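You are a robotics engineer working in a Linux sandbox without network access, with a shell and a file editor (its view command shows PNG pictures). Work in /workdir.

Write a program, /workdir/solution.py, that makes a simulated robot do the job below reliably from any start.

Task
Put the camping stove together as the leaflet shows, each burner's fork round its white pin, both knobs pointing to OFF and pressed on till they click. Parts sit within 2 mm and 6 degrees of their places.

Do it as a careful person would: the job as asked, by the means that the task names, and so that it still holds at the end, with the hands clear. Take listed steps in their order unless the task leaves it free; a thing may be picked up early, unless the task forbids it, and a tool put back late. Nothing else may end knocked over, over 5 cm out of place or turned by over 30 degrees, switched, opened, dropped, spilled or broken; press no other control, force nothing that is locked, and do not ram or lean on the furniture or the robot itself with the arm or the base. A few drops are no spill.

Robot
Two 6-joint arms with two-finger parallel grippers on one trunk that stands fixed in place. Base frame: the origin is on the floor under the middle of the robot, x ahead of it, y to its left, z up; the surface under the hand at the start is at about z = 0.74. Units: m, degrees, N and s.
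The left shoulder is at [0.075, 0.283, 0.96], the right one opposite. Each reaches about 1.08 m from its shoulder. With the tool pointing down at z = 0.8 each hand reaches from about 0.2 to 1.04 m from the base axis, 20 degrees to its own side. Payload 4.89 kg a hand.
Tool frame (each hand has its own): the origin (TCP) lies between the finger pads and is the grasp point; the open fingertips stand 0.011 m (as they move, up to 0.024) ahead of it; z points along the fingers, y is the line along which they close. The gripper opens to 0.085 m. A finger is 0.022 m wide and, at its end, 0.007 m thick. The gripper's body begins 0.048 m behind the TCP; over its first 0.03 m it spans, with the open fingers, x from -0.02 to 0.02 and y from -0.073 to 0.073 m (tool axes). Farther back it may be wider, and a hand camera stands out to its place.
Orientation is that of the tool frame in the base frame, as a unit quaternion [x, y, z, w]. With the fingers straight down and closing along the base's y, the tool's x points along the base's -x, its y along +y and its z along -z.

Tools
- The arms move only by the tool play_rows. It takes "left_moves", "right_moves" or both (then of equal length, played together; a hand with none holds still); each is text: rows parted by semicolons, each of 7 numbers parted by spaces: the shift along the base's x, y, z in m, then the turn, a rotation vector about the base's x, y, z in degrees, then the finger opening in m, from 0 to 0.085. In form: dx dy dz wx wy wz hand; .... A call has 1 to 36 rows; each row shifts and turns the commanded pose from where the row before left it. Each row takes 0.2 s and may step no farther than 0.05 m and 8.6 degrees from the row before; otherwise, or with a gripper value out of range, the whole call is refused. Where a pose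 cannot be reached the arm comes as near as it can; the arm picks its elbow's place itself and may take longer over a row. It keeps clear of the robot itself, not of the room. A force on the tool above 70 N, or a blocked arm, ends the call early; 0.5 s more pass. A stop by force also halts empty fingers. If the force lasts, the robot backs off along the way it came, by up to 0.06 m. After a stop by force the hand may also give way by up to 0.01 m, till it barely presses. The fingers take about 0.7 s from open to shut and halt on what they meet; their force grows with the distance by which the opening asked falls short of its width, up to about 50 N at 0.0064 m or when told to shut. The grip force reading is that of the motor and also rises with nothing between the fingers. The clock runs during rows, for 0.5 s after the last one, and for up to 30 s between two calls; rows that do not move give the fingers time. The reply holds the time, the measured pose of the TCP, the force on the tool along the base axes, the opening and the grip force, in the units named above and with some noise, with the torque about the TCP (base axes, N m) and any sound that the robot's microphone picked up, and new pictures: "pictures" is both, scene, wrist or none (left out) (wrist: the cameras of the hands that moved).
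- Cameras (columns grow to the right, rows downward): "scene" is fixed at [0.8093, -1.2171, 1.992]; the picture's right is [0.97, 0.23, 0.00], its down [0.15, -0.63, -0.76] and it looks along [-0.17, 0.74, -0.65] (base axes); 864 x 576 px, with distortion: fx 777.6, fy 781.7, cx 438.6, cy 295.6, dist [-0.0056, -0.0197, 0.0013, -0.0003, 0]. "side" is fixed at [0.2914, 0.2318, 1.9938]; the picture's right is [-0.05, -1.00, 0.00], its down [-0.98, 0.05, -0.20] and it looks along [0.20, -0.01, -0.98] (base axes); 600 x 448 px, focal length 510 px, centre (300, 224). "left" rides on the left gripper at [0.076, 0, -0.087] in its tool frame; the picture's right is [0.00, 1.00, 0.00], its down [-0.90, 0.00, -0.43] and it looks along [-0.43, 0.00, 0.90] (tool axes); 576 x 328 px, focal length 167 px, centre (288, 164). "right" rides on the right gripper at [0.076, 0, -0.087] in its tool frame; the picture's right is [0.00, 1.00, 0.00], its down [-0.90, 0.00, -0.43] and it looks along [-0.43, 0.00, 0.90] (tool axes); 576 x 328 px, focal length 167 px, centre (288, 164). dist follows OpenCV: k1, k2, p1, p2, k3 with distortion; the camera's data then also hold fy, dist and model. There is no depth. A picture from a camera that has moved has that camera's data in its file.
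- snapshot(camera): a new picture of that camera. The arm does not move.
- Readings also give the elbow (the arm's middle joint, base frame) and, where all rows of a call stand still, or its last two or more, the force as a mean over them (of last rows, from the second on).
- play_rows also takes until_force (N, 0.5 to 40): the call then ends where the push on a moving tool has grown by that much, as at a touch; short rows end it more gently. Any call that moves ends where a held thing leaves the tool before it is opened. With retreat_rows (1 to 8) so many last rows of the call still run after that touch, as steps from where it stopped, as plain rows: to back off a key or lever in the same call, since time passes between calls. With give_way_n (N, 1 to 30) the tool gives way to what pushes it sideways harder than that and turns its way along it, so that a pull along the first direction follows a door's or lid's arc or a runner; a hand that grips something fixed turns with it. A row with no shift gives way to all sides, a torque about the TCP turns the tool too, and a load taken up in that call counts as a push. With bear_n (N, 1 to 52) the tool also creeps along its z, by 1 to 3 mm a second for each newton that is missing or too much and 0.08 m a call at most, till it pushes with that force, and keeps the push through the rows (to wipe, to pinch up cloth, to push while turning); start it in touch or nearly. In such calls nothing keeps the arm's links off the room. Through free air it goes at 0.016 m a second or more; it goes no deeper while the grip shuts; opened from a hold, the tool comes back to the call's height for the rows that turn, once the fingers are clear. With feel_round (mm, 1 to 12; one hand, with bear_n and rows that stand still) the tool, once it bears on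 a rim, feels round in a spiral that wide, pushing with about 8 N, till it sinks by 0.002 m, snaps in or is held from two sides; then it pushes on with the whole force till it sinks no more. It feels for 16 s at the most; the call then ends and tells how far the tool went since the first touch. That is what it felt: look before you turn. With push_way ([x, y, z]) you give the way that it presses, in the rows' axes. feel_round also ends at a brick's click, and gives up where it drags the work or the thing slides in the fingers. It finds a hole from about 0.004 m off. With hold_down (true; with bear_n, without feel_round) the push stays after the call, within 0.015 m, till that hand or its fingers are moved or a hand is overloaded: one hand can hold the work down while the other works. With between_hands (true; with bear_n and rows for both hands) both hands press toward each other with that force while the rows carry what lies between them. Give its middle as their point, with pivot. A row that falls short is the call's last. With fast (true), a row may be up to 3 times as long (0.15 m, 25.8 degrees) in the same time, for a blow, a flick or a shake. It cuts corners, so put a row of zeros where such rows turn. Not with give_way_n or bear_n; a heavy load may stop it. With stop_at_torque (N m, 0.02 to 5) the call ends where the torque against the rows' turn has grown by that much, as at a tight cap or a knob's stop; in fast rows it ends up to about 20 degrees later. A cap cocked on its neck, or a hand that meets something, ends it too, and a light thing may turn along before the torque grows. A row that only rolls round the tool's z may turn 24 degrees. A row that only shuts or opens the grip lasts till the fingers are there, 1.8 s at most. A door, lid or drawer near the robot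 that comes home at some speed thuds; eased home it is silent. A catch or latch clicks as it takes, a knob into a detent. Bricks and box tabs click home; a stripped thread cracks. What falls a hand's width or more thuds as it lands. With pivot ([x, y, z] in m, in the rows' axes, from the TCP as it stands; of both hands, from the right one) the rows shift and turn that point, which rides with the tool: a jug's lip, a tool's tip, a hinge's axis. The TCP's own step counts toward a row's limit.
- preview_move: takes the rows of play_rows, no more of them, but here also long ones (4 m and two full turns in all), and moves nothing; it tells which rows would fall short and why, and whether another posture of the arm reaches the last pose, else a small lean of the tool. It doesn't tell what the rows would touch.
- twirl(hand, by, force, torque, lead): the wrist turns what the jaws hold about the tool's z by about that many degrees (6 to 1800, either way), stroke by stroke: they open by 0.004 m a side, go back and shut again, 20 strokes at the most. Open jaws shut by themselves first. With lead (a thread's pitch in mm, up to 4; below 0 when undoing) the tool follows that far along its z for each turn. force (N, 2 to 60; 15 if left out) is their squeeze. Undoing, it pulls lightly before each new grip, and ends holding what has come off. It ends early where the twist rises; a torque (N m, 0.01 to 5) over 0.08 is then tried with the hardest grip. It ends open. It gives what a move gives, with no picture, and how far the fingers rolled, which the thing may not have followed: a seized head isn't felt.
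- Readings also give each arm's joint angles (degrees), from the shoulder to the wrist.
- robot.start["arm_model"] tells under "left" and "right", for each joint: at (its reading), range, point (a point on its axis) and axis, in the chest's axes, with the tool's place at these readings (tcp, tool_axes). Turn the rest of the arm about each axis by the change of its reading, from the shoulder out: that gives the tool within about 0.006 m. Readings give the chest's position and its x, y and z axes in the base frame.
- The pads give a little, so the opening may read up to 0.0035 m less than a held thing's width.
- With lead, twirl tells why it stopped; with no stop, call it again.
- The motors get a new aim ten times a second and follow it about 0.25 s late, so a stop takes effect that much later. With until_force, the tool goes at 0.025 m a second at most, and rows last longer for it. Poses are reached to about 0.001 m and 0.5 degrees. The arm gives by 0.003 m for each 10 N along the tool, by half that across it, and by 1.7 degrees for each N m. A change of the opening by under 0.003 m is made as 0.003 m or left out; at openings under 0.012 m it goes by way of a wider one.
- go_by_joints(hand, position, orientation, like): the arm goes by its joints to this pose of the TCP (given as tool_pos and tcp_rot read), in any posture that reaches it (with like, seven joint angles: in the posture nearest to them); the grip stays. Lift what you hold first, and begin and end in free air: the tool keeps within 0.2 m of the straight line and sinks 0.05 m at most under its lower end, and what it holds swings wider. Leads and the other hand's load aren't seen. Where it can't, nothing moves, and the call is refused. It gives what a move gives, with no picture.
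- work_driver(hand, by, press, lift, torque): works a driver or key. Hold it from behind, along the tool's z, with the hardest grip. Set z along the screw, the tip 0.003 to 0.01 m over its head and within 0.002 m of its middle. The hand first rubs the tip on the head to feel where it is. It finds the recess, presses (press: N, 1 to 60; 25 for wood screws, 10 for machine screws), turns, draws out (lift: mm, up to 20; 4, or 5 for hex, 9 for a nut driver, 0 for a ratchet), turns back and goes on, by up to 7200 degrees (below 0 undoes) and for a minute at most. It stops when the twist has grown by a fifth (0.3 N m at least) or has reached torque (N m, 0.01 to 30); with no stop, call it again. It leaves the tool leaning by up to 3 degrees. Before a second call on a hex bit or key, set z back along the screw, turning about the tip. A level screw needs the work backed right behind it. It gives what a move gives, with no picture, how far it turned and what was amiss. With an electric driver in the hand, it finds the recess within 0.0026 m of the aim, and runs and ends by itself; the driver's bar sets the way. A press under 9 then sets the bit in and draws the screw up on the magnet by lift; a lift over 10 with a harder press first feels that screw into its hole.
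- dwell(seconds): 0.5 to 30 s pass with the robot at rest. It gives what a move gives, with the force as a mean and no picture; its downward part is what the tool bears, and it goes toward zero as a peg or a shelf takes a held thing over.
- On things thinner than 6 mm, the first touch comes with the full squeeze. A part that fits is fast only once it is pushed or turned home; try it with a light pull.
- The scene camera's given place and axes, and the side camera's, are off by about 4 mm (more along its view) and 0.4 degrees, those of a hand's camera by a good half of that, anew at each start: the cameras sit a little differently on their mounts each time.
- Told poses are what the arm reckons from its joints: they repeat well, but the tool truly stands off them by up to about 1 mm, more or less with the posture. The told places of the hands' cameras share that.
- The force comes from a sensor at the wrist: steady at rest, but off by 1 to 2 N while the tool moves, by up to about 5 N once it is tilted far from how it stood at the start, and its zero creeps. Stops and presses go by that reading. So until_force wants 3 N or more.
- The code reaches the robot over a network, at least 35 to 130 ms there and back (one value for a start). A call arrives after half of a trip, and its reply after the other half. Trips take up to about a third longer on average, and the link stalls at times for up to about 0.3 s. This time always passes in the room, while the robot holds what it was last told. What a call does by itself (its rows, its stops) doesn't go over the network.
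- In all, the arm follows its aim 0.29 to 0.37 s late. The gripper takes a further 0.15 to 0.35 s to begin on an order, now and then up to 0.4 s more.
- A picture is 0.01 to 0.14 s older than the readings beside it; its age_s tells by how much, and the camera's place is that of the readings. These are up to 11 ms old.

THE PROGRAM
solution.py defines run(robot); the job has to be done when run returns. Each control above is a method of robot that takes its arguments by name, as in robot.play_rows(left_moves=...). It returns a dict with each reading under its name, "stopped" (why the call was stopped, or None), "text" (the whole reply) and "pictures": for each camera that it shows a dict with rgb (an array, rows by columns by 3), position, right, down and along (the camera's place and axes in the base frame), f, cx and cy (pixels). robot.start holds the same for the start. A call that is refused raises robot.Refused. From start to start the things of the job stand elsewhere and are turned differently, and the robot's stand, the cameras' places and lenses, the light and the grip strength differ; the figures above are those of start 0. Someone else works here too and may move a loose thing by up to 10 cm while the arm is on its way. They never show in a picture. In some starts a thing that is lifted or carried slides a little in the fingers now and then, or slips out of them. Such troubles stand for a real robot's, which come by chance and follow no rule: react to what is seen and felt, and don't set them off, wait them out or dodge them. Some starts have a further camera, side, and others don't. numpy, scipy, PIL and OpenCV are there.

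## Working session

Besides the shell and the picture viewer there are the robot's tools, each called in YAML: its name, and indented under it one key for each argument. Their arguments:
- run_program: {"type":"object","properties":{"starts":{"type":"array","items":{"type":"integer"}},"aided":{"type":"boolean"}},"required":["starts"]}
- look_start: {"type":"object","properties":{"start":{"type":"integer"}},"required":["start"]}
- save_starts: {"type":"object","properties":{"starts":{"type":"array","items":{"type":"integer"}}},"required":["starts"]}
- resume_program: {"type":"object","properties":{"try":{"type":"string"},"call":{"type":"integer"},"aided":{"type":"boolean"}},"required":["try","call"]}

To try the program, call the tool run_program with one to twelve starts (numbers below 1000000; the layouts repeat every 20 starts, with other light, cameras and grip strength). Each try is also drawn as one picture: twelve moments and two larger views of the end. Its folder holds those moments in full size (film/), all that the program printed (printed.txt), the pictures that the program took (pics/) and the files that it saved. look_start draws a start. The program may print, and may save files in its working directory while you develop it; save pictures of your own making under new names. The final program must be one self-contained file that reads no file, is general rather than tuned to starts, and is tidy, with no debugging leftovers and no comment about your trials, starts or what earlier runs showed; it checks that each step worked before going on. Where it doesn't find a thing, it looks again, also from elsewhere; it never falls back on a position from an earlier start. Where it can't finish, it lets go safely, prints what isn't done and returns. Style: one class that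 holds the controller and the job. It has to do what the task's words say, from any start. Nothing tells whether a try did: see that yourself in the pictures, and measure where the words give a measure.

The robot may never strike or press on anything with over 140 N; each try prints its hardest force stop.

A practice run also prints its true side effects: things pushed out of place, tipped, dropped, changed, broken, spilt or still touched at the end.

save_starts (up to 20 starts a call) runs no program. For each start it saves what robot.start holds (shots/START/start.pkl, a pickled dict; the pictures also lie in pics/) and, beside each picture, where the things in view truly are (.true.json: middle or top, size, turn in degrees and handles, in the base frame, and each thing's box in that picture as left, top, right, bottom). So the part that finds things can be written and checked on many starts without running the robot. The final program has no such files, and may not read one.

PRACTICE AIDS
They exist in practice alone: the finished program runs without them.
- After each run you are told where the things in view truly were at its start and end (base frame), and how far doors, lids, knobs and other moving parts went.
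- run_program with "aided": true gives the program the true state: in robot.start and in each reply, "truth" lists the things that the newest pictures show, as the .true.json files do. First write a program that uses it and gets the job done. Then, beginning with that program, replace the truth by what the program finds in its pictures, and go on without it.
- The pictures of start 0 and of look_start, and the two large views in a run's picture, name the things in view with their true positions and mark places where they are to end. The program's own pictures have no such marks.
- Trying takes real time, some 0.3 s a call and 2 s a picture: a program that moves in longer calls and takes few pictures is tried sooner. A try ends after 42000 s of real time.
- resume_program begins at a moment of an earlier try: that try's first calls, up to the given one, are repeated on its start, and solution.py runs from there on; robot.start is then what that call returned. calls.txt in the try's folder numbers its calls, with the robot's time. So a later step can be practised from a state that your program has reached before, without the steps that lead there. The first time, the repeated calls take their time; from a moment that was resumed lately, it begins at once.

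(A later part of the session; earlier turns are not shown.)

```bash
cd /workdir; cat src/d_job.py; cat dev/hook.py; cat dev/build.sh
```

```text
# ---------------------------------------------------------------- the job

WIDE = 0.085
HOVER = {"drip ring": 40, "burner base": 18, "flame ring": 13, "burner top": 12,
         "pan support": 12, "gas knob": 20}


class StoveAssembly:
    """Moves the two arms, keeps track of what lies where, and fits the parts in order."""

    def __init__(self, robot):
        self.robot = robot
        self.reading = robot.start
        self.base = {hand: np.array(robot.start["arm_model"][hand]["point"][0])
                     + robot.start["chest position"] for hand in HANDS}
        self.opening = dict.fromkeys(HANDS, WIDE)
        self.fix = dict.fromkeys(HANDS, np.eye(4))
        self.stove = None
        self.table = TABLE_Z
        self.loose = []
        self.seated = {}

    # ------------------------------------------------------------ moving

    def tool(self, hand):
        pose = shift(*self.reading[hand + "_tool_pos"])
        pose[:3, :3] = Rotation.from_quat(self.reading[hand + "_tcp_rot"]).as_matrix()
        return pose

    def gap(self, hand):
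        return max(self.reading[hand + "_opening"], 0)

    def move(self, hand, *goals, opening=None, stride=0.04, wait=0, pictures="none", **guards):
        """Plays the way through the goals; tells whether it ran to its end."""
        if opening is not None:
            self.opening[hand] = opening
        poses = path(self.base[hand], [self.tool(hand), *goals], stride)
        rows = rows_of(poses + poses[-1:] * wait, self.opening[hand])
        for first in range(0, len(rows), 36):
            self.reading = self.robot.play_rows(
                **{hand + "_moves": ";".join(rows[first:first + 36])}, **guards,
                pictures=pictures if first + 36 >= len(rows) else "none")
            if self.reading["stopped"]:
                return False
        return True

    def align(self, hand, goal):
        """Moves to the goal, and again while the joints' friction leaves the tool off it."""
        for _ in range(3):
            self.move(hand, goal)
            if apart(self.tool(hand), goal) < 0.5 * MM:
                break

    def look(self, hand, *goals, opening=None):
        """Moves through the goals and takes a picture with that hand's camera."""
        self.move(hand, *goals, opening=opening, wait=1, pictures="wrist")
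        picture = (self.reading.get("pictures") or {}).get(hand)
        if picture is None:
            picture = self.robot.snapshot(camera=hand)["pictures"][hand]
        return make_view(picture, self.tool(hand), self.gap(hand), self.fix[hand])

    def route(self, hand, goal, start=None, load=None, without=None):
        """Waypoints to the goal: over all known things, and in front of the leaflet."""
        start = self.tool(hand) if start is None else start
        corners = [start, goal]
        for pose in (start, goal) if apart(start, goal) > 0.06 else ():
            behind = (inverse(self.stove) @ pose)[0, 3] - 0.03
            if behind > 0.03:
                corners.insert(-1, shift(*-behind * self.stove[:3, 0]) @ pose)
        points = hand_points(WIDE) if load is None else np.vstack([hand_points(0.06), load])
        level = np.array(path(self.base[hand], [raised(pose, 0) for pose in corners], 0.01))
        points = carry(level, points)
        heights = relief(self.stove, self.bodies(without))[-1][map_cells(points)]
        z = (np.maximum(heights, self.table) - points[..., 2]).max() + 0.012
        z = max(z + 0.02, self.table + 0.11) if load is None else z
        return [raised(pose, max(z, pose[2, 3])) for pose in corners] + [goal]

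    def reachable(self, hand, goals):
        poses = path(self.base[hand], [self.tool(hand), *goals], 0.25, 50, pause=0)
        rows = ";".join(rows_of(poses, self.opening[hand]))
        try:
            return "fall short" not in self.robot.preview_move(**{hand + "_moves": rows})["text"]
        except self.robot.Refused:
            return False

    def park(self, hand):
        x, y, _ = self.base[hand]
        goal = shift(x + 0.36, y + 0.2 * np.sign(y), self.table + 0.3) @ POINT_DOWN
        if np.linalg.norm(self.tool(hand)[:3, 3] - goal[:3, 3]) > 0.03:
            self.move(hand, *self.route(hand, goal))

    def make_room(self, hand):
        self.park(HANDS[1 - HANDS.index(hand)])

    # ------------------------------------------------------------ finding

    def on_stove(self):
        return ([(MOUNTS[size], self.stove @ shift(0, y * MM, 0)) for size, y in BURNER_Y.items()]
                + [(shape, self.stove @ pose) for shape, pose in self.seated.values()])

    def bodies(self, without=None):
        """Shape and pose of all that stands on the stove or lies on the table."""
        return self.on_stove() + [(seen.shape, seen.pose) for seen in self.loose
                                  if seen is not without]

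    def spot_stove(self, view):
        """The best fit of the stove anywhere in the picture."""
        plate = self.table + PLATE_HEIGHT
        plane = from_above(view, plate + 3 * MM, view.camera[:3, 3] + (0.15, 0, 0), 0.55, 3 * MM)
        guesses = sweep(plane, STOVE, plate, range(-180, 180, 3), count=2)
        guesses += [pose @ shift(-0.042) @ turn("z", 180) for pose in guesses]
        return max((self.close_in(view, pose) for pose in guesses), key=lambda seen: seen.match)

    def close_in(self, view, pose):
        """The fit of the stove from a pose that may be a centimetre off."""
        steps = np.arange(-10, 11, 2.5) * MM
        pose = search(view, STOVE, pose, {0: steps, 1: steps, 2: steps[1::3],
                                          5: np.arange(-1.5, 2, 1.5) * DEG})[0]
        return fit(view, STOVE, pose, spread(5, 5, 5, 1, 1, 2))

    def find_stove(self):
        pictures = self.robot.start["pictures"]
        views = itertools.chain(
            (make_view(pictures[hand], self.tool(hand), self.gap(hand), self.fix[hand])
             for hand in HANDS if hand in pictures),
            (self.look(hand, raised(self.tool(hand), z), shift(x, y, z) @ POINT_DOWN, opening=WIDE)
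             for x in (0.5, 0.7, 0.4) for z in (self.table + 0.32,)
             for hand, y in (("left", 0.2), ("right", -0.25), ("left", 0.5), ("right", 0.0))))
        for view in views:
            seen = self.spot_stove(view)
            if seen.match > 0.28 and seen.share > 0.4:
                self.stove = upright(seen.pose)
                return
        raise RuntimeError("the stove was not found")

    def calibrate(self, hand):
        """Learns where the hand's camera truly sits, from views of the bare stove."""
        self.make_room(hand)
        spot = self.stove @ shift(-0.04, 0.03 * np.sign(self.base[hand][1]), 0.1)
        sightings = []
        for yaw, lean in ((0, 0), (0, 25), (75, 10), (0, -25), (-75, 10), (30, -15), (-30, 20)):
            pose = shift(*spot[:3, 3]) @ turn("z", yaw) @ turn("y", lean) @ POINT_DOWN
            view = self.look(hand, *self.route(hand, within_reach(self.base[hand], pose)),
                             opening=WIDE)
            seen = self.close_in(view, self.stove) if sightings else self.spot_stove(view)
            if seen.match > 0.35:
                sightings.append((view, seen))
                self.fix[hand], stove = hand_eye(sightings, upright(seen.pose))
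                self.stove = upright(stove)
            if len(sightings) == 5:
                break
        if len(sightings) < 3:
            raise RuntimeError(f"the {hand} camera does not make out the stove")
        self.table = self.stove[2, 3] - PLATE_HEIGHT

    def follow_stove(self, view, covers=()):
        """Measures the stove anew; it may have been shifted."""
        covers = [*self.on_stove(), *covers]
        seen = fit(view, STOVE, self.stove, spread(3, 3, 0.7, 0.05, 0.05, 1), covers=covers)
        if seen.match < 0.25:
            seen = max(seen, self.spot_stove(view), key=lambda seen: seen.match)
        if seen.match > 0.25:
            self.stove = upright(seen.pose)

    def scan(self, view, centre, span):
        """Renews what is known of the loose parts within span of a centre."""
        view = masked(view, [carry(self.stove, STOVE_BODY)])
        wanted = [shape for shape in SHAPES if any(
            shape is other and name not in self.seated for name, other, _ in STEPS)]
        fresh = [seen for seen in recognise(view, wanted, self.table, centre, span)
                 if free_table(self.stove, seen.pose)]
        unseen = [seen for seen in self.loose
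                  if abs(seen.pose[:2, 3] - centre[:2]).max() > span - seen.shape.radius
                  or in_sight(view, carry(seen.pose, seen.shape.points), []).mean() < 0.8]
        self.loose = distinct(fresh + unseen)

    def look_at(self, spot, hands=HANDS, distance=0.2, turned=0):
        """A picture of a spot, by the hand and from the side that suit best."""
        tools = np.array([shift(*spot) @ turn("z", yaw + turned) @ turn("y", lean) @ POINT_DOWN
                          @ shift(-0.045, 0, -distance)
                          for yaw in (0, -30, 30) for lean in (10, 0, 20, -10, -25)])
        crowded = crowding(relief(self.stove, self.bodies()), self.stove,
                           carry(tools, hand_points(WIDE)))
        costs = np.array([crowded + strain(self.base[hand], tools) for hand in hands])
        best, pick = np.unravel_index((costs + 0.02 * np.arange(len(tools))).argmin(), costs.shape)
        hand = hands[best]
        self.make_room(hand)
        goal = within_reach(self.base[hand], tools[pick])
        return self.look(hand, *self.route(hand, goal), opening=WIDE)

    def survey(self, hand, turned=0):
        """Looks over the table on one hand's side of the stove."""
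        side = np.sign(self.base[hand][1])
        for x, y in ((-0.21, 0.1), (-0.17, 0.38), (0.06, 0.42)):
            spot = carry(self.stove, (x, side * y, -PLATE_HEIGHT))
            self.scan(self.look_at(spot, (hand,), turned=turned), spot, 0.26)

    def choose(self, shape, seat):
        """The sighting to take for a seat: the surest one, or of twins the nearer one."""
        count = sum(other is shape and name not in self.seated for name, other, _ in STEPS)
        best = [seen for seen in self.loose if seen.shape is shape][:count]
        return min(best, key=lambda seen: apart(seen.pose, self.stove @ seat), default=None)

    # ------------------------------------------------------------ handling

    def plan(self, seen, seat):
        """Hand, grasp and the two tool poses that take a part to its seat most safely."""
        maps = relief(self.stove, self.bodies(without=seen))
        lying, seats = alike(seen.shape, seen.pose), alike(seen.shape, seat)
        plans = []
        for grasp in grasps(seen.shape):
            points = hand_points(grasp.opening)
            ends = lying @ grasp.tool, self.stove @ seats @ grasp.tool
            crowded = [crowding(maps, self.stove, carry(tools, points)) for tools in ends]
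            for hand in HANDS:
                take, put = (cost + strain(self.base[hand], tools)
                             for cost, tools in zip(crowded, ends))
                plans += [SimpleNamespace(
                    cost=grasp.cost + take[i] + put.min(), hand=hand, grasp=grasp,
                    take=ends[0][i], seat=seats[put.argmin()]) for i in take.argsort()[:3]]
        for plan in sorted(plans, key=lambda plan: plan.cost)[:25]:
            self.make_room(plan.hand)
            put = self.stove @ plan.seat @ plan.grasp.tool
            if self.reachable(plan.hand, self.route(plan.hand, plan.take)
                              + self.route(plan.hand, put, start=plan.take)):
                return plan
        return None

    def holds(self, plan):
        return abs(self.gap(plan.hand) - plan.grasp.width) < min(3 * MM, 0.6 * plan.grasp.width)

    def approach(self, shape, seat):
        """Brings a hand over the part, planning anew until it is seen to lie as planned."""
        for _ in range(5):
            seen = self.choose(shape, seat)
            plan = seen and self.plan(seen, seat)
            if not plan:
                return None, None
            high = shift(0, 0, 0.1) @ plan.take
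            view = self.look(plan.hand, *self.route(plan.hand, high), opening=WIDE)
            self.scan(view, seen.pose[:3, 3], 0.2)
            for now in self.loose:
                if now.shape is shape and agree(shape, now.pose, seen.pose, 8 * MM, 12):
                    plan.take = planar(shape, seen.pose, now.pose) @ plan.take
                    return now, plan
        return None, None

    def pick(self, seen, plan):
        """Takes the part and lifts it clear; returns its pose in the tool frame, or None."""
        hand, grasp, shape = plan.hand, plan.grasp, seen.shape
        view = self.look(hand, shift(*0.035 * grasp.way) @ plan.take, opening=grasp.opening)
        steps = np.arange(-4.5, 5, 1.5) * MM
        now = measure_upright(view, shape, search(view, shape, seen.pose, {0: steps, 1: steps})[0])
        if now.score < 0.3 or not agree(shape, now.pose, seen.pose, 8 * MM, 12):
            return None
        take = planar(shape, seen.pose, now.pose) @ plan.take
        self.move(hand, shift(*0.028 * grasp.way) @ take)
        self.move(hand, take, stride=0.006, until_force=8)
        if np.linalg.norm(self.tool(hand)[:3, 3] - take[:3, 3]) > 2.5 * MM:
            self.move(hand, shift(*0.035 * grasp.way) @ take)
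            return None
        self.move(hand, opening=0, wait=2)
        if not self.holds(plan):
            self.let_go(plan)
            return None
        self.loose = [other for other in self.loose if other is not seen]
        held = inverse(self.tool(hand)) @ now.pose
        held[1, 3] = inverse(grasp.tool)[1, 3]
        view = self.look(hand, shift(0, 0, 0.015) @ self.tool(hand))
        return in_hand(view, shape, held).pose if self.holds(plan) else None

    def let_go(self, plan):
        self.move(plan.hand, opening=plan.grasp.opening, wait=2)
        return self.look(plan.hand, shift(*0.04 * plan.grasp.way) @ self.tool(plan.hand))

    def place(self, shape, plan, held):
        """Carries the part to its seat and sets it in; tells whether it went all the way down."""
        hand = plan.hand
        above = shift(0, 0, HOVER[shape.kind] * MM)
        way = self.route(hand, shift(0, 0, 0.008) @ above @ self.stove @ plan.seat @ inverse(held),
                         load=carry(held, shape.points))
        for attempt in range(5):
            view = self.look(hand, *way)
            if not self.holds(plan):
                return False
            held = in_hand(view, shape, held).pose
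            self.follow_stove(view, [(shape, view.tool @ held)])
            goal = self.stove @ plan.seat @ inverse(held)
            way = [above @ goal]
            if apart(view.tool, goal) > 2.5 * MM:
                continue
            self.align(hand, shift(0, 0, -3 * MM) @ above @ goal)
            if self.set_down(hand, goal, shape) and self.holds(plan):
                return True
            way.insert(0, raised(self.tool(hand), way[0][2, 3]))
        return False

    def set_down(self, hand, goal, shape):
        """Lowers the held part into its seat, lightly at first; knobs are pressed till they click."""
        for force in (5, 12, 20) if shape is KNOB else (5, 10):
            self.move(hand, raised(self.tool(hand), goal[2, 3] - 4 * MM), stride=0.004,
                      until_force=force)
            short = self.tool(hand)[2, 3] - goal[2, 3]
            if short < (5 if shape is KNOB else 2) * MM:
                return self.press(hand) if shape is KNOB else True
        return False

    def press(self, hand):
        for force in (30, 52):
            self.move(hand, wait=8, bear_n=force, push_way=[0, 0, -1])
            if "click" in str(self.reading.get("heard", "")):
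                return True
        return False

    def inspect(self, view, shape, seat):
        """The part's pose in the stove's frame if it is seen to sit right, else None."""
        self.follow_stove(view, [(shape, self.stove @ seat)])
        seen = fit(view, shape, self.stove @ seat, spread(1, 1, 2, 2, 2, 3), covers=self.on_stove())
        pose = inverse(self.stove) @ seen.pose
        sits = (seen.match > 0.3 and agree(shape, pose, seat, 2 * MM, 5) and tilt_of(pose) < 4
                and abs(pose[2, 3] - seat[2, 3]) < 2.5 * MM)
        return pose if sits else None

    def install(self, name, shape, seat):
        for attempt in range(6):
            seen, plan = self.approach(shape, seat)
            if plan is None:
                for hand in HANDS:
                    self.survey(hand, turned=(0, 40, -40)[attempt % 3])
                continue
            held = self.pick(seen, plan)
            if held is None:
                continue
            placed = self.place(shape, plan, held)
            view = self.let_go(plan)
            if placed:
                self.inspect(view, shape, plan.seat)
                self.seated[name] = shape, plan.seat
                return
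        raise RuntimeError(f"the {name} could not be fitted")

    def run(self):
        try:
            self.find_stove()
            for hand in HANDS:
                self.calibrate(hand)
                self.survey(hand)
            for step in STEPS:
                self.install(*step)
        except RuntimeError as trouble:
            print("Stopped:", trouble)
        for hand in HANDS:
            self.park(hand)
        missing = [name for name, _, _ in STEPS if name not in self.seated]
        print("Not done: " + ", ".join(missing) if missing else "The stove is assembled.")


def run(robot):
    StoveAssembly(robot).run()


# ================================================================ development hook
import pickle as _pickle, functools as _ft, time as _time
np.set_printoptions(precision=1, suppress=True, linewidth=200)
_LOG = []
_NAME = {id(s): n for n, s, _ in STEPS}
_NAME[id(SUPPORT)] = 'pan support'; _NAME[id(KNOB)] = 'gas knob'
def _p(T): return '(%.1f %.1f %.1f y%.1f t%.1f)' % (*T[:3, 3] * 1000, yaw_of(T), tilt_of(T))
def _d(T): d = step_of(T); return str(np.r_[d[:3] / MM, d[3:] / DEG])
class _Robot:
    def __init__(s, r): s.r = r; s.start = r.start; s.Refused = r.Refused; s.n = 0; s.last = r.start; s.pics = 0
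    def __getattr__(s, name):
        f = getattr(s.r, name)
        def call(**kw):
            r = f(**kw); s.n += 1
            if name == 'preview_move':
                if 'short' in r['text']: print('   #%d preview' % s.n, r['text'][:200])
                return r
            s.last = r
            if r.get('pictures'): s.pics += 1
            if r.get('heard'): print('   #%d heard' % s.n, r['heard'])
            if r['stopped'] and 'as much as was asked' not in r['stopped']: print('   #%d STOP' % s.n, r['stopped'])
            if 'bear_n' in kw: print('   #%d' % s.n, [l for l in r['text'].split('\n') if not l.startswith(('left_', 'right_', 'chest', 'time', 'truth'))][:4], [(r[h + '_tool_pos'], r[h + '_contact_force']) for h in HANDS if h + '_moves' in kw])
            return r
        return call
def _truth(job, name, near):
    T = [t for t in job.robot.last.get('truth') or [] if t['name'] == name]
    if not T: return ''
    t = min(T, key=lambda t: np.linalg.norm(np.subtract(t['centre'], near[:3, 3])))
    return ' TRUE %s y%s t%s z%s' % (t['centre'], t['yaw'], t['tilt'], t['foot_top_z'][0])
_CTX = []
def _wrap(owner, name, after=None, before=None):
    f = getattr(owner, name) if owner else globals()[name]
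    @_ft.wraps(f)
    def g(*a, **k):
        if before: before(*a, **k)
        _CTX.append(name)
        try: r = f(*a, **k)
        finally: _CTX.pop()
        if after: after(r, *a, **k)
        return r
    if owner: setattr(owner, name, g)
    else: globals()[name] = g
_JOB = [None]
_mv = make_view
def make_view(picture, tool, opening, fix):
    v = _mv(picture, tool, opening, fix); j = _JOB[0]
    if j:
        v.index = len(_LOG)
        _LOG.append(dict(picture={**picture, 'rgb': None}, png=cv2.imencode('.png', picture['rgb'])[1], tool=tool, opening=opening, fix=fix, stove=j.stove, table=j.table,
                         seated={k: p for k, (s, p) in j.seated.items()}, ctx=list(_CTX), part=getattr(j, '_part', None), call=j.robot.n, truth=j.robot.last.get('truth'), notes={}))
    return v
_S = StoveAssembly
def _n(j): return '#%d v%d' % (j.robot.n, len(_LOG) - 1)
def _begin(j, name, *a, **k): j._part = name; print('==', name, _n(j), 't=%.0f' % j.reading['time'])
_wrap(_S, 'install', before=_begin)
_wrap(_S, 'close_in', lambda r, j, v, p: print('  stove', _n(j), _p(r.pose), 'm%.2f s%.2f' % (r.match, r.share)))
_wrap(_S, 'calibrate', lambda r, j, h: print(' calibrated', h, _d(j.fix[h]), _p(j.stove)))
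_wrap(_S, 'follow_stove', lambda r, j, *a, **k: print('  follow', _n(j), _p(j.stove)))
def _scan(r, j, v, c, span):
    _LOG[v.index]['notes']['scan'] = (c, span)
    print('  scan', _n(j), '; '.join('%s %.2f (%.0f %.0f y%.0f)' % (_NAME[id(s.shape)].replace('burner ', '').replace('large ', 'L').replace('small ', 'S').replace(' ring', '').replace('pan ', '').replace('gas ', ''), s.score, *s.pose[:2, 3] * 1000, yaw_of(s.pose)) for s in j.loose if abs(s.pose[:2, 3] - c[:2]).max() < span))
_wrap(_S, 'scan', _scan)
_wrap(_S, 'plan', lambda r, j, seen, *a, **k: print('  plan', _n(j), r and '%s cost %.1f take %s put yaw %.0f' % (r.hand, r.cost, _p(r.take @ POINT_DOWN), yaw_of(j.stove @ r.seat @ r.grasp.tool @ POINT_DOWN))))
def _mu(r, v, shape, pose, **k):
    if _CTX and _CTX[-1] == 'pick':
        _LOG[v.index]['notes']['upright'] = r.pose
        print('  close', _n(_JOB[0]), _p(r.pose), 'score %.2f' % r.score, _truth(_JOB[0], _NAME[id(shape)], r.pose))
_wrap(None, 'measure_upright', lambda r, *a, **k: _mu(r, *a[:3]))
def _ih(r, v, shape, held, *a, **k):
    _LOG[v.index]['notes']['held'] = (held, r.pose); pads = shift(0, 0, 0.015)
    print('  held', _n(_JOB[0]), _d(inverse(pads) @ r.pose @ inverse(held) @ pads), 'm%.2f' % r.match, _p(v.tool @ r.pose), _truth(_JOB[0], _NAME[id(shape)], v.tool))
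_wrap(None, 'in_hand', _ih)
_wrap(_S, 'pick', lambda r, j, seen, plan: print('  pick', _n(j), r is not None, 'gap %.1f' % (j.gap(plan.hand) * 1000)))
_wrap(_S, 'set_down', lambda r, j, hand, goal, *a, **k: print('  down', _n(j), r, (j.tool(hand)[:3, 3] - goal[:3, 3]) * 1000, j.reading[hand + '_contact_force']))
_wrap(_S, 'place', lambda r, j, shape, plan, *a, **k: print('  place', _n(j), r, 'gap %.1f' % (j.gap(plan.hand) * 1000), _p(j.tool(plan.hand) @ POINT_DOWN)))
def _insp(r, j, v, shape, seat, *a, **k):
    _LOG[v.index]['notes']['seat'] = seat
    print('  inspect', _n(j), 'BAD' if r is None else _d(inverse(seat) @ r), _truth(j, _NAME[id(shape)], j.stove @ seat))
_wrap(_S, 'inspect', _insp)
def run(robot):
    t0 = _time.time(); c0 = _time.process_time()
    job = _JOB[0] = StoveAssembly(_Robot(robot))
    try: job.run()
    finally:
        _pickle.dump(_LOG, open('log.pkl', 'wb'))
        print('calls', job.robot.n, 'pictures', job.robot.pics, 'time', job.reading['time'], 'real %.0f cpu %.0f' % (_time.time() - t0, _time.process_time() - c0))
#!/bin/sh
cd /workdir
if [ "$1" = final ]; then cat src/*.py > solution.py; else cat src/*.py dev/hook.py $1 > solution.py; fi
python3 -c "import ast;ast.parse(open('solution.py').read())" && wc -l solution.py
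```

```bash
cd /workdir; cat dev/vt.py; cat dev/t11.py; cat dev/t8.py; cat dev/refit.py; cat dev/t10.py; ls runs; ls runs/*006*; cat runs/*006*/*/printed.txt | head -150
```

```text
import sys,glob,pickle,time,json
sys.path.insert(0,'/workdir/dev')
from tools import load,sheet
exec(''.join(open(f).read() for f in sorted(glob.glob('/workdir/src/*.py'))))
np.set_printoptions(precision=2,suppress=True,linewidth=170)
def toolpose(pos,q):
    T=shift(*pos); T[:3,:3]=Rotation.from_quat(q).as_matrix(); return T
def V(p,fix=np.eye(4)):
    v=make_view(p,toolpose(p['tool_pos'],p['tcp_rot']),p['opening'],fix); v.rgb=p['rgb']; return v
def draw(v,items,around=None,r=None,size=400,covers=()):
    if around is None: s=r or 2; M=np.array([[s,0,(s-1)/2],[0,s,(s-1)/2]],float); sz=(int(576*s),int(328*s))
    else:
        uv=project(v,np.array(around)); z=(np.array(around)-v.camera[:3,3])@v.camera[:3,2]
        s=size/2/(r*v.focal/max(z,0.02)); M=np.array([[s,0,size/2-s*uv[0]],[0,s,size/2-s*uv[1]]]); sz=(size,size)
    im=cv2.warpAffine(np.clip(255*(np.clip(v.image,0,9)/1.35)**0.8,0,255).astype(np.uint8),M,sz,flags=cv2.INTER_CUBIC)
    m=cv2.warpAffine((v.clear<1).astype(np.uint8),M,sz)
    im[cv2.morphologyEx(m,cv2.MORPH_GRADIENT,np.ones((2,2)))>0]=(0,120,255)
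    cols=[(0,255,0),(255,0,255),(0,255,255),(255,255,0)]
    for i,(sh,pose) in enumerate(items):
        P=carry(pose,sh.points); seen=in_sight(v,P,[(sh,pose),*covers])
        for q in project(v,P[seen])*s+M[:,2]:
            cv2.circle(im,(int(q[0]*16),int(q[1]*16)),13,cols[i%4],-1,cv2.LINE_AA,4)
    return np.ascontiguousarray(im[::-1,::-1])
def mounts(S): return [(MOUNTS[k],S@shift(0,y*MM,0)) for k,y in BURNER_Y.items()]
def show(d): return np.r_[d[:3]/MM,d[3:]/DEG]
from lay import things
SHAPE={n:s for n,s,_ in STEPS}; SHAPE['pan support']=SUPPORT; SHAPE['gas knob']=KNOB
def true_pose(t):
    sh=SHAPE[t['name']]; c=np.array(t['centre'][:2]); yaw=t['yaw']
    if sh.kind=='burner base': yaw-=90; c=c-0.006*np.array([np.cos(yaw*DEG),np.sin(yaw*DEG)])
    if sh.kind=='gas knob': yaw+=90
    if sh.kind=='pan support': yaw+=45
    return shift(*c,t['foot_top_z'][0])@turn('z',yaw)
def start_view(i,h):
    s=pickle.load(open(f'/workdir/shots/{i}/start.pkl','rb'))
    v=make_view(s['pictures'][h],toolpose(s[h+'_tool_pos'],s[h+'_tcp_rot']),s[h+'_opening'],np.eye(4)); v.rgb=s['pictures'][h]['rgb']; return v
def true_stove(T):
    t=[t for t in T if t['name']=='camping stove'][0]
    return shift(t['centre'][0]+0.013,t['centre'][1],0.81)
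def LV(e,fix=None):
    p=dict(e['picture']); p['rgb']=cv2.imdecode(e['png'],1)
    v=make_view(p,e['tool'],e['opening'],e['fix'] if fix is None else fix); v.rgb=p['rgb']; return v
def runs(*pats):
    return [(d.split('/')[-1],pickle.load(open(d+'/log.pkl','rb'))) for p in pats for d in sorted(glob.glob(f'/workdir/runs/{p}*')) if glob.glob(d+'/log.pkl')]
exec(open('/workdir/dev/vt.py').read())
import collections
NAME={id(s):n for n,s in SHAPE.items()}
good=collections.defaultdict(list); bad=[]; miss=[]; t0=time.time(); n=0
for run,L in runs(*sys.argv[1:]):
  for i,e in enumerate(L):
    if 'scan' not in e['notes'] or not e['truth']: continue
    c,span=e['notes']['scan']; T=[t for t in e['truth'] if t['name'] in SHAPE and t['foot_top_z'][0]<0.745 and t['tilt']<5]; S=e['stove']; n+=1
    v=masked(LV(e),[carry(S,STOVE_BODY)])
    F=[f for f in recognise(v,SHAPES,e['table'],c,span) if free_table(S,f.pose)]
    hit=set()
    for f in F:
        t=[t for t in T if SHAPE.get(t['name']) is f.shape and apart(true_pose(t),f.pose)<0.006]
        if t:
            dy=abs(turn_between(f.shape,f.pose,true_pose(t[0])))
            hit.add(id(t[0])); good[f.shape.kind].append([f.score,apart(true_pose(t[0]),f.pose)*1000,dy])
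            if dy>10: print('yaw',run,i,t[0]['name'],round(dy),round(f.score,2),f.pose[:2,3]-c[:2])
        else:
            near=min(T,key=lambda t:apart(true_pose(t),f.pose),default=None)
            bad.append('%.2f %s v%d %s %s %s'%(f.score,run,i,NAME[id(f.shape)],(inverse(S)@f.pose)[:2,3],near and (near['name'],round(float(apart(true_pose(near),f.pose)),3))))
    for t in T:
        if id(t) not in hit:
            P=true_pose(t)
            if in_sight(v,carry(P,SHAPE[t['name']].points),[]).mean()>0.8 and abs(P[:2,3]-c[:2]).max()<span-0.02: miss.append((run,i,t['name'],P[:2,3]-c[:2]))
print(n,(time.time()-t0)/n)
for k,a in good.items(): print(k,len(a),*np.percentile(a,[0,10,50,90,100],axis=0).T)
for b in sorted(bad)[::-1][:30]: print(b)
print(len(bad)); 
for m in miss: print('miss',*m)
exec(open('/workdir/dev/vt.py').read())
class R: pass
for i in range(20):
    s=pickle.load(open(f'shots/{i}/start.pkl','rb')); r=R(); r.start=s
    j=StoveAssembly(r); T=things(i); t0=time.time()
    row=[]
    for h in HANDS:
        f=j.spot_stove(start_view(i,h)); row.append('%s m%.2f s%.2f'%(show(step_of(inverse(true_stove(T))@f.pose)).round(),f.match,f.share))
    print(i,*row,round(time.time()-t0,1))
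    j.stove=true_stove(T); j.make_room=lambda h:0; j.reachable=lambda h,g:True
    j.loose=[SimpleNamespace(shape=SHAPE[t['name']],pose=true_pose(t),score=1) for t in T if t['name'] in SHAPE]
    row=[]; t0=time.time()
    for name,shape,seat in STEPS:
        seen=j.choose(shape,seat)
        if seen is None: row.append('--'); j.seated[name]=shape,seat; continue
        p=j.plan(seen,seat); j.loose=[o for o in j.loose if o is not seen]; j.seated[name]=shape,p.seat
        row.append('%s%.1f(%.0f,%.0f,%.0f)'%(p.hand[0],p.cost,yaw_of(p.take@POINT_DOWN),yaw_of(j.stove@p.seat@p.grasp.tool@POINT_DOWN),tilt_of(p.take@POINT_DOWN)))
    print('    ',*row,round(time.time()-t0,1))
exec(open('/workdir/dev/vt.py').read())
def refit(build,p0,groups,names,sig=None):
    """groups: list of (pose,[views]); shared x,y,yaw per group; build(params)->shape"""
    n=len(p0); x=np.r_[p0,np.zeros(3*len(groups))]
    def poses(x): return [g[0]@shift(x[n+3*i]*MM,x[n+3*i+1]*MM,0)@turn('z',x[n+3*i+2]) for i,g in enumerate(groups)]
    for reach in (3,2,1.5,1.5):
        sh=build(x[:n]); obs=[]
        for i,(P,(g,views)) in enumerate(zip(poses(x),groups)):
            for v in views:
                s=in_sight(v,carry(P,sh.points),[(sh,P)],4)
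                if s.sum()<10: continue
                px,nr=outline(v,P,sh.points[s],sh.tangents[s]); o,st=find_edges(v,px,nr,sh.stroke[s],reach)
                obs.append((i,v,s,px+o[:,None]*nr,nr,np.sqrt(st)))
        def res(x):
            sh=build(x[:n]); Ps=poses(x)
            return np.concatenate([w*((project(v,carry(Ps[i],sh.points[s]))-e)*nr).sum(1) for i,v,s,e,nr,w in obs]+[(x[:n]-p0)*0.3,x[n:]*0.3])
        o=least_squares(res,x,loss='cauchy',f_scale=0.4); x=o.x
    sd=np.sqrt(np.diag(np.linalg.inv(o.jac.T@o.jac)))*0.5
    for k,a,b,c in zip(names,p0,x,sd): print('%s %.2f -> %.2f (%.2f)'%(k,a,b,c))
    print(x[n:].reshape(-1,3),len(obs),np.median(abs(o.fun)))
    return x[:n],poses(x)
def circ(r,z,n=36):
    a=(np.arange(n)+.5)*2*np.pi/n; return np.c_[r*np.cos(a),r*np.sin(a),z+0*a,-np.sin(a),np.cos(a),0*a,0*a]
def seg(a,b,n):
    a=np.array(a,float); w=np.subtract(b,a); s=(np.arange(n)[:,None]+.5)/n
    return np.c_[a+s*w,np.tile(w/np.linalg.norm(w),(n,1)),np.zeros(n)]
exec(open('/workdir/dev/refit.py').read())
L=load('006')
K1=shift(0.629,0.479,0.7395)@turn('z',35); K2=shift(0.510,-0.071,0.7395)@turn('z',-19)
def good(v,K): return np.linalg.norm(v.camera[:3,3]-K[:3,3])<0.26 and in_sight(v,carry(K,KNOB.points),[],12).all()
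V1=[v for v in (LV(e) for e in L[6:90]) if good(v,K1)]; V2=[v for v in (LV(e) for e in L[6:100]) if good(v,K2)]
print(len(V1),len(V2))
def build(p):
    fr,fz,sr,sz,bw,bz,bl,blz,sw,sz2=p
    bar=[seg((-10,y,bz),(10,y,bz),16) for y in(-bw,bw)]+[seg((x,-2.5,blz),(x,2.5,blz),4) for x in(-bl,bl)]+[seg((3,y,sz2),(10,y,sz2),6) for y in(-sw,sw)]
    return make_part('gas knob',15,27,'red',circle(11,15),360,[circ(fr,fz),circ(sr,sz)],[(0,fz-.5),(fr,fz-.5),(fr,fz),(fr-1.4,4),(sr,sz),(0,sz)],[[(-bl+.2,bl-.2),(-bw+.1,bw-.1),(15,min(bz,blz)+.2)]],bar)
p,Ps=refit(build,np.array([15,0.6,12.8,15,4.3,26,12.7,26,1.2,27.1]),[(K1,V1),(K2,V2)],'fr fz sr sz bw bz bl blz sw sz2'.split())
sh=build(p)
ims=[draw(v,[(sh,P)],carry(P,[0,0,0.013]),0.026,size=320) for P,VV in zip(Ps,(V1,V2)) for v in sorted(VV,key=lambda v:np.linalg.norm(v.camera[:3,3]-P[:3,3]))[:6]]
sheet(ims,6)
sheet([draw(LV(L[i]),[],r=1.6) for i in (24,25,55,65,37,91)],2,name='/workdir/m2.png',gamma=0.6)
002_start0
003_start0
004_start0
005_start0
006_start0
calls.txt
film
film.png
log.pkl
pics
printed.txt
solution.pycat: 'runs/*006*/*/printed.txt': No such file or directory
```

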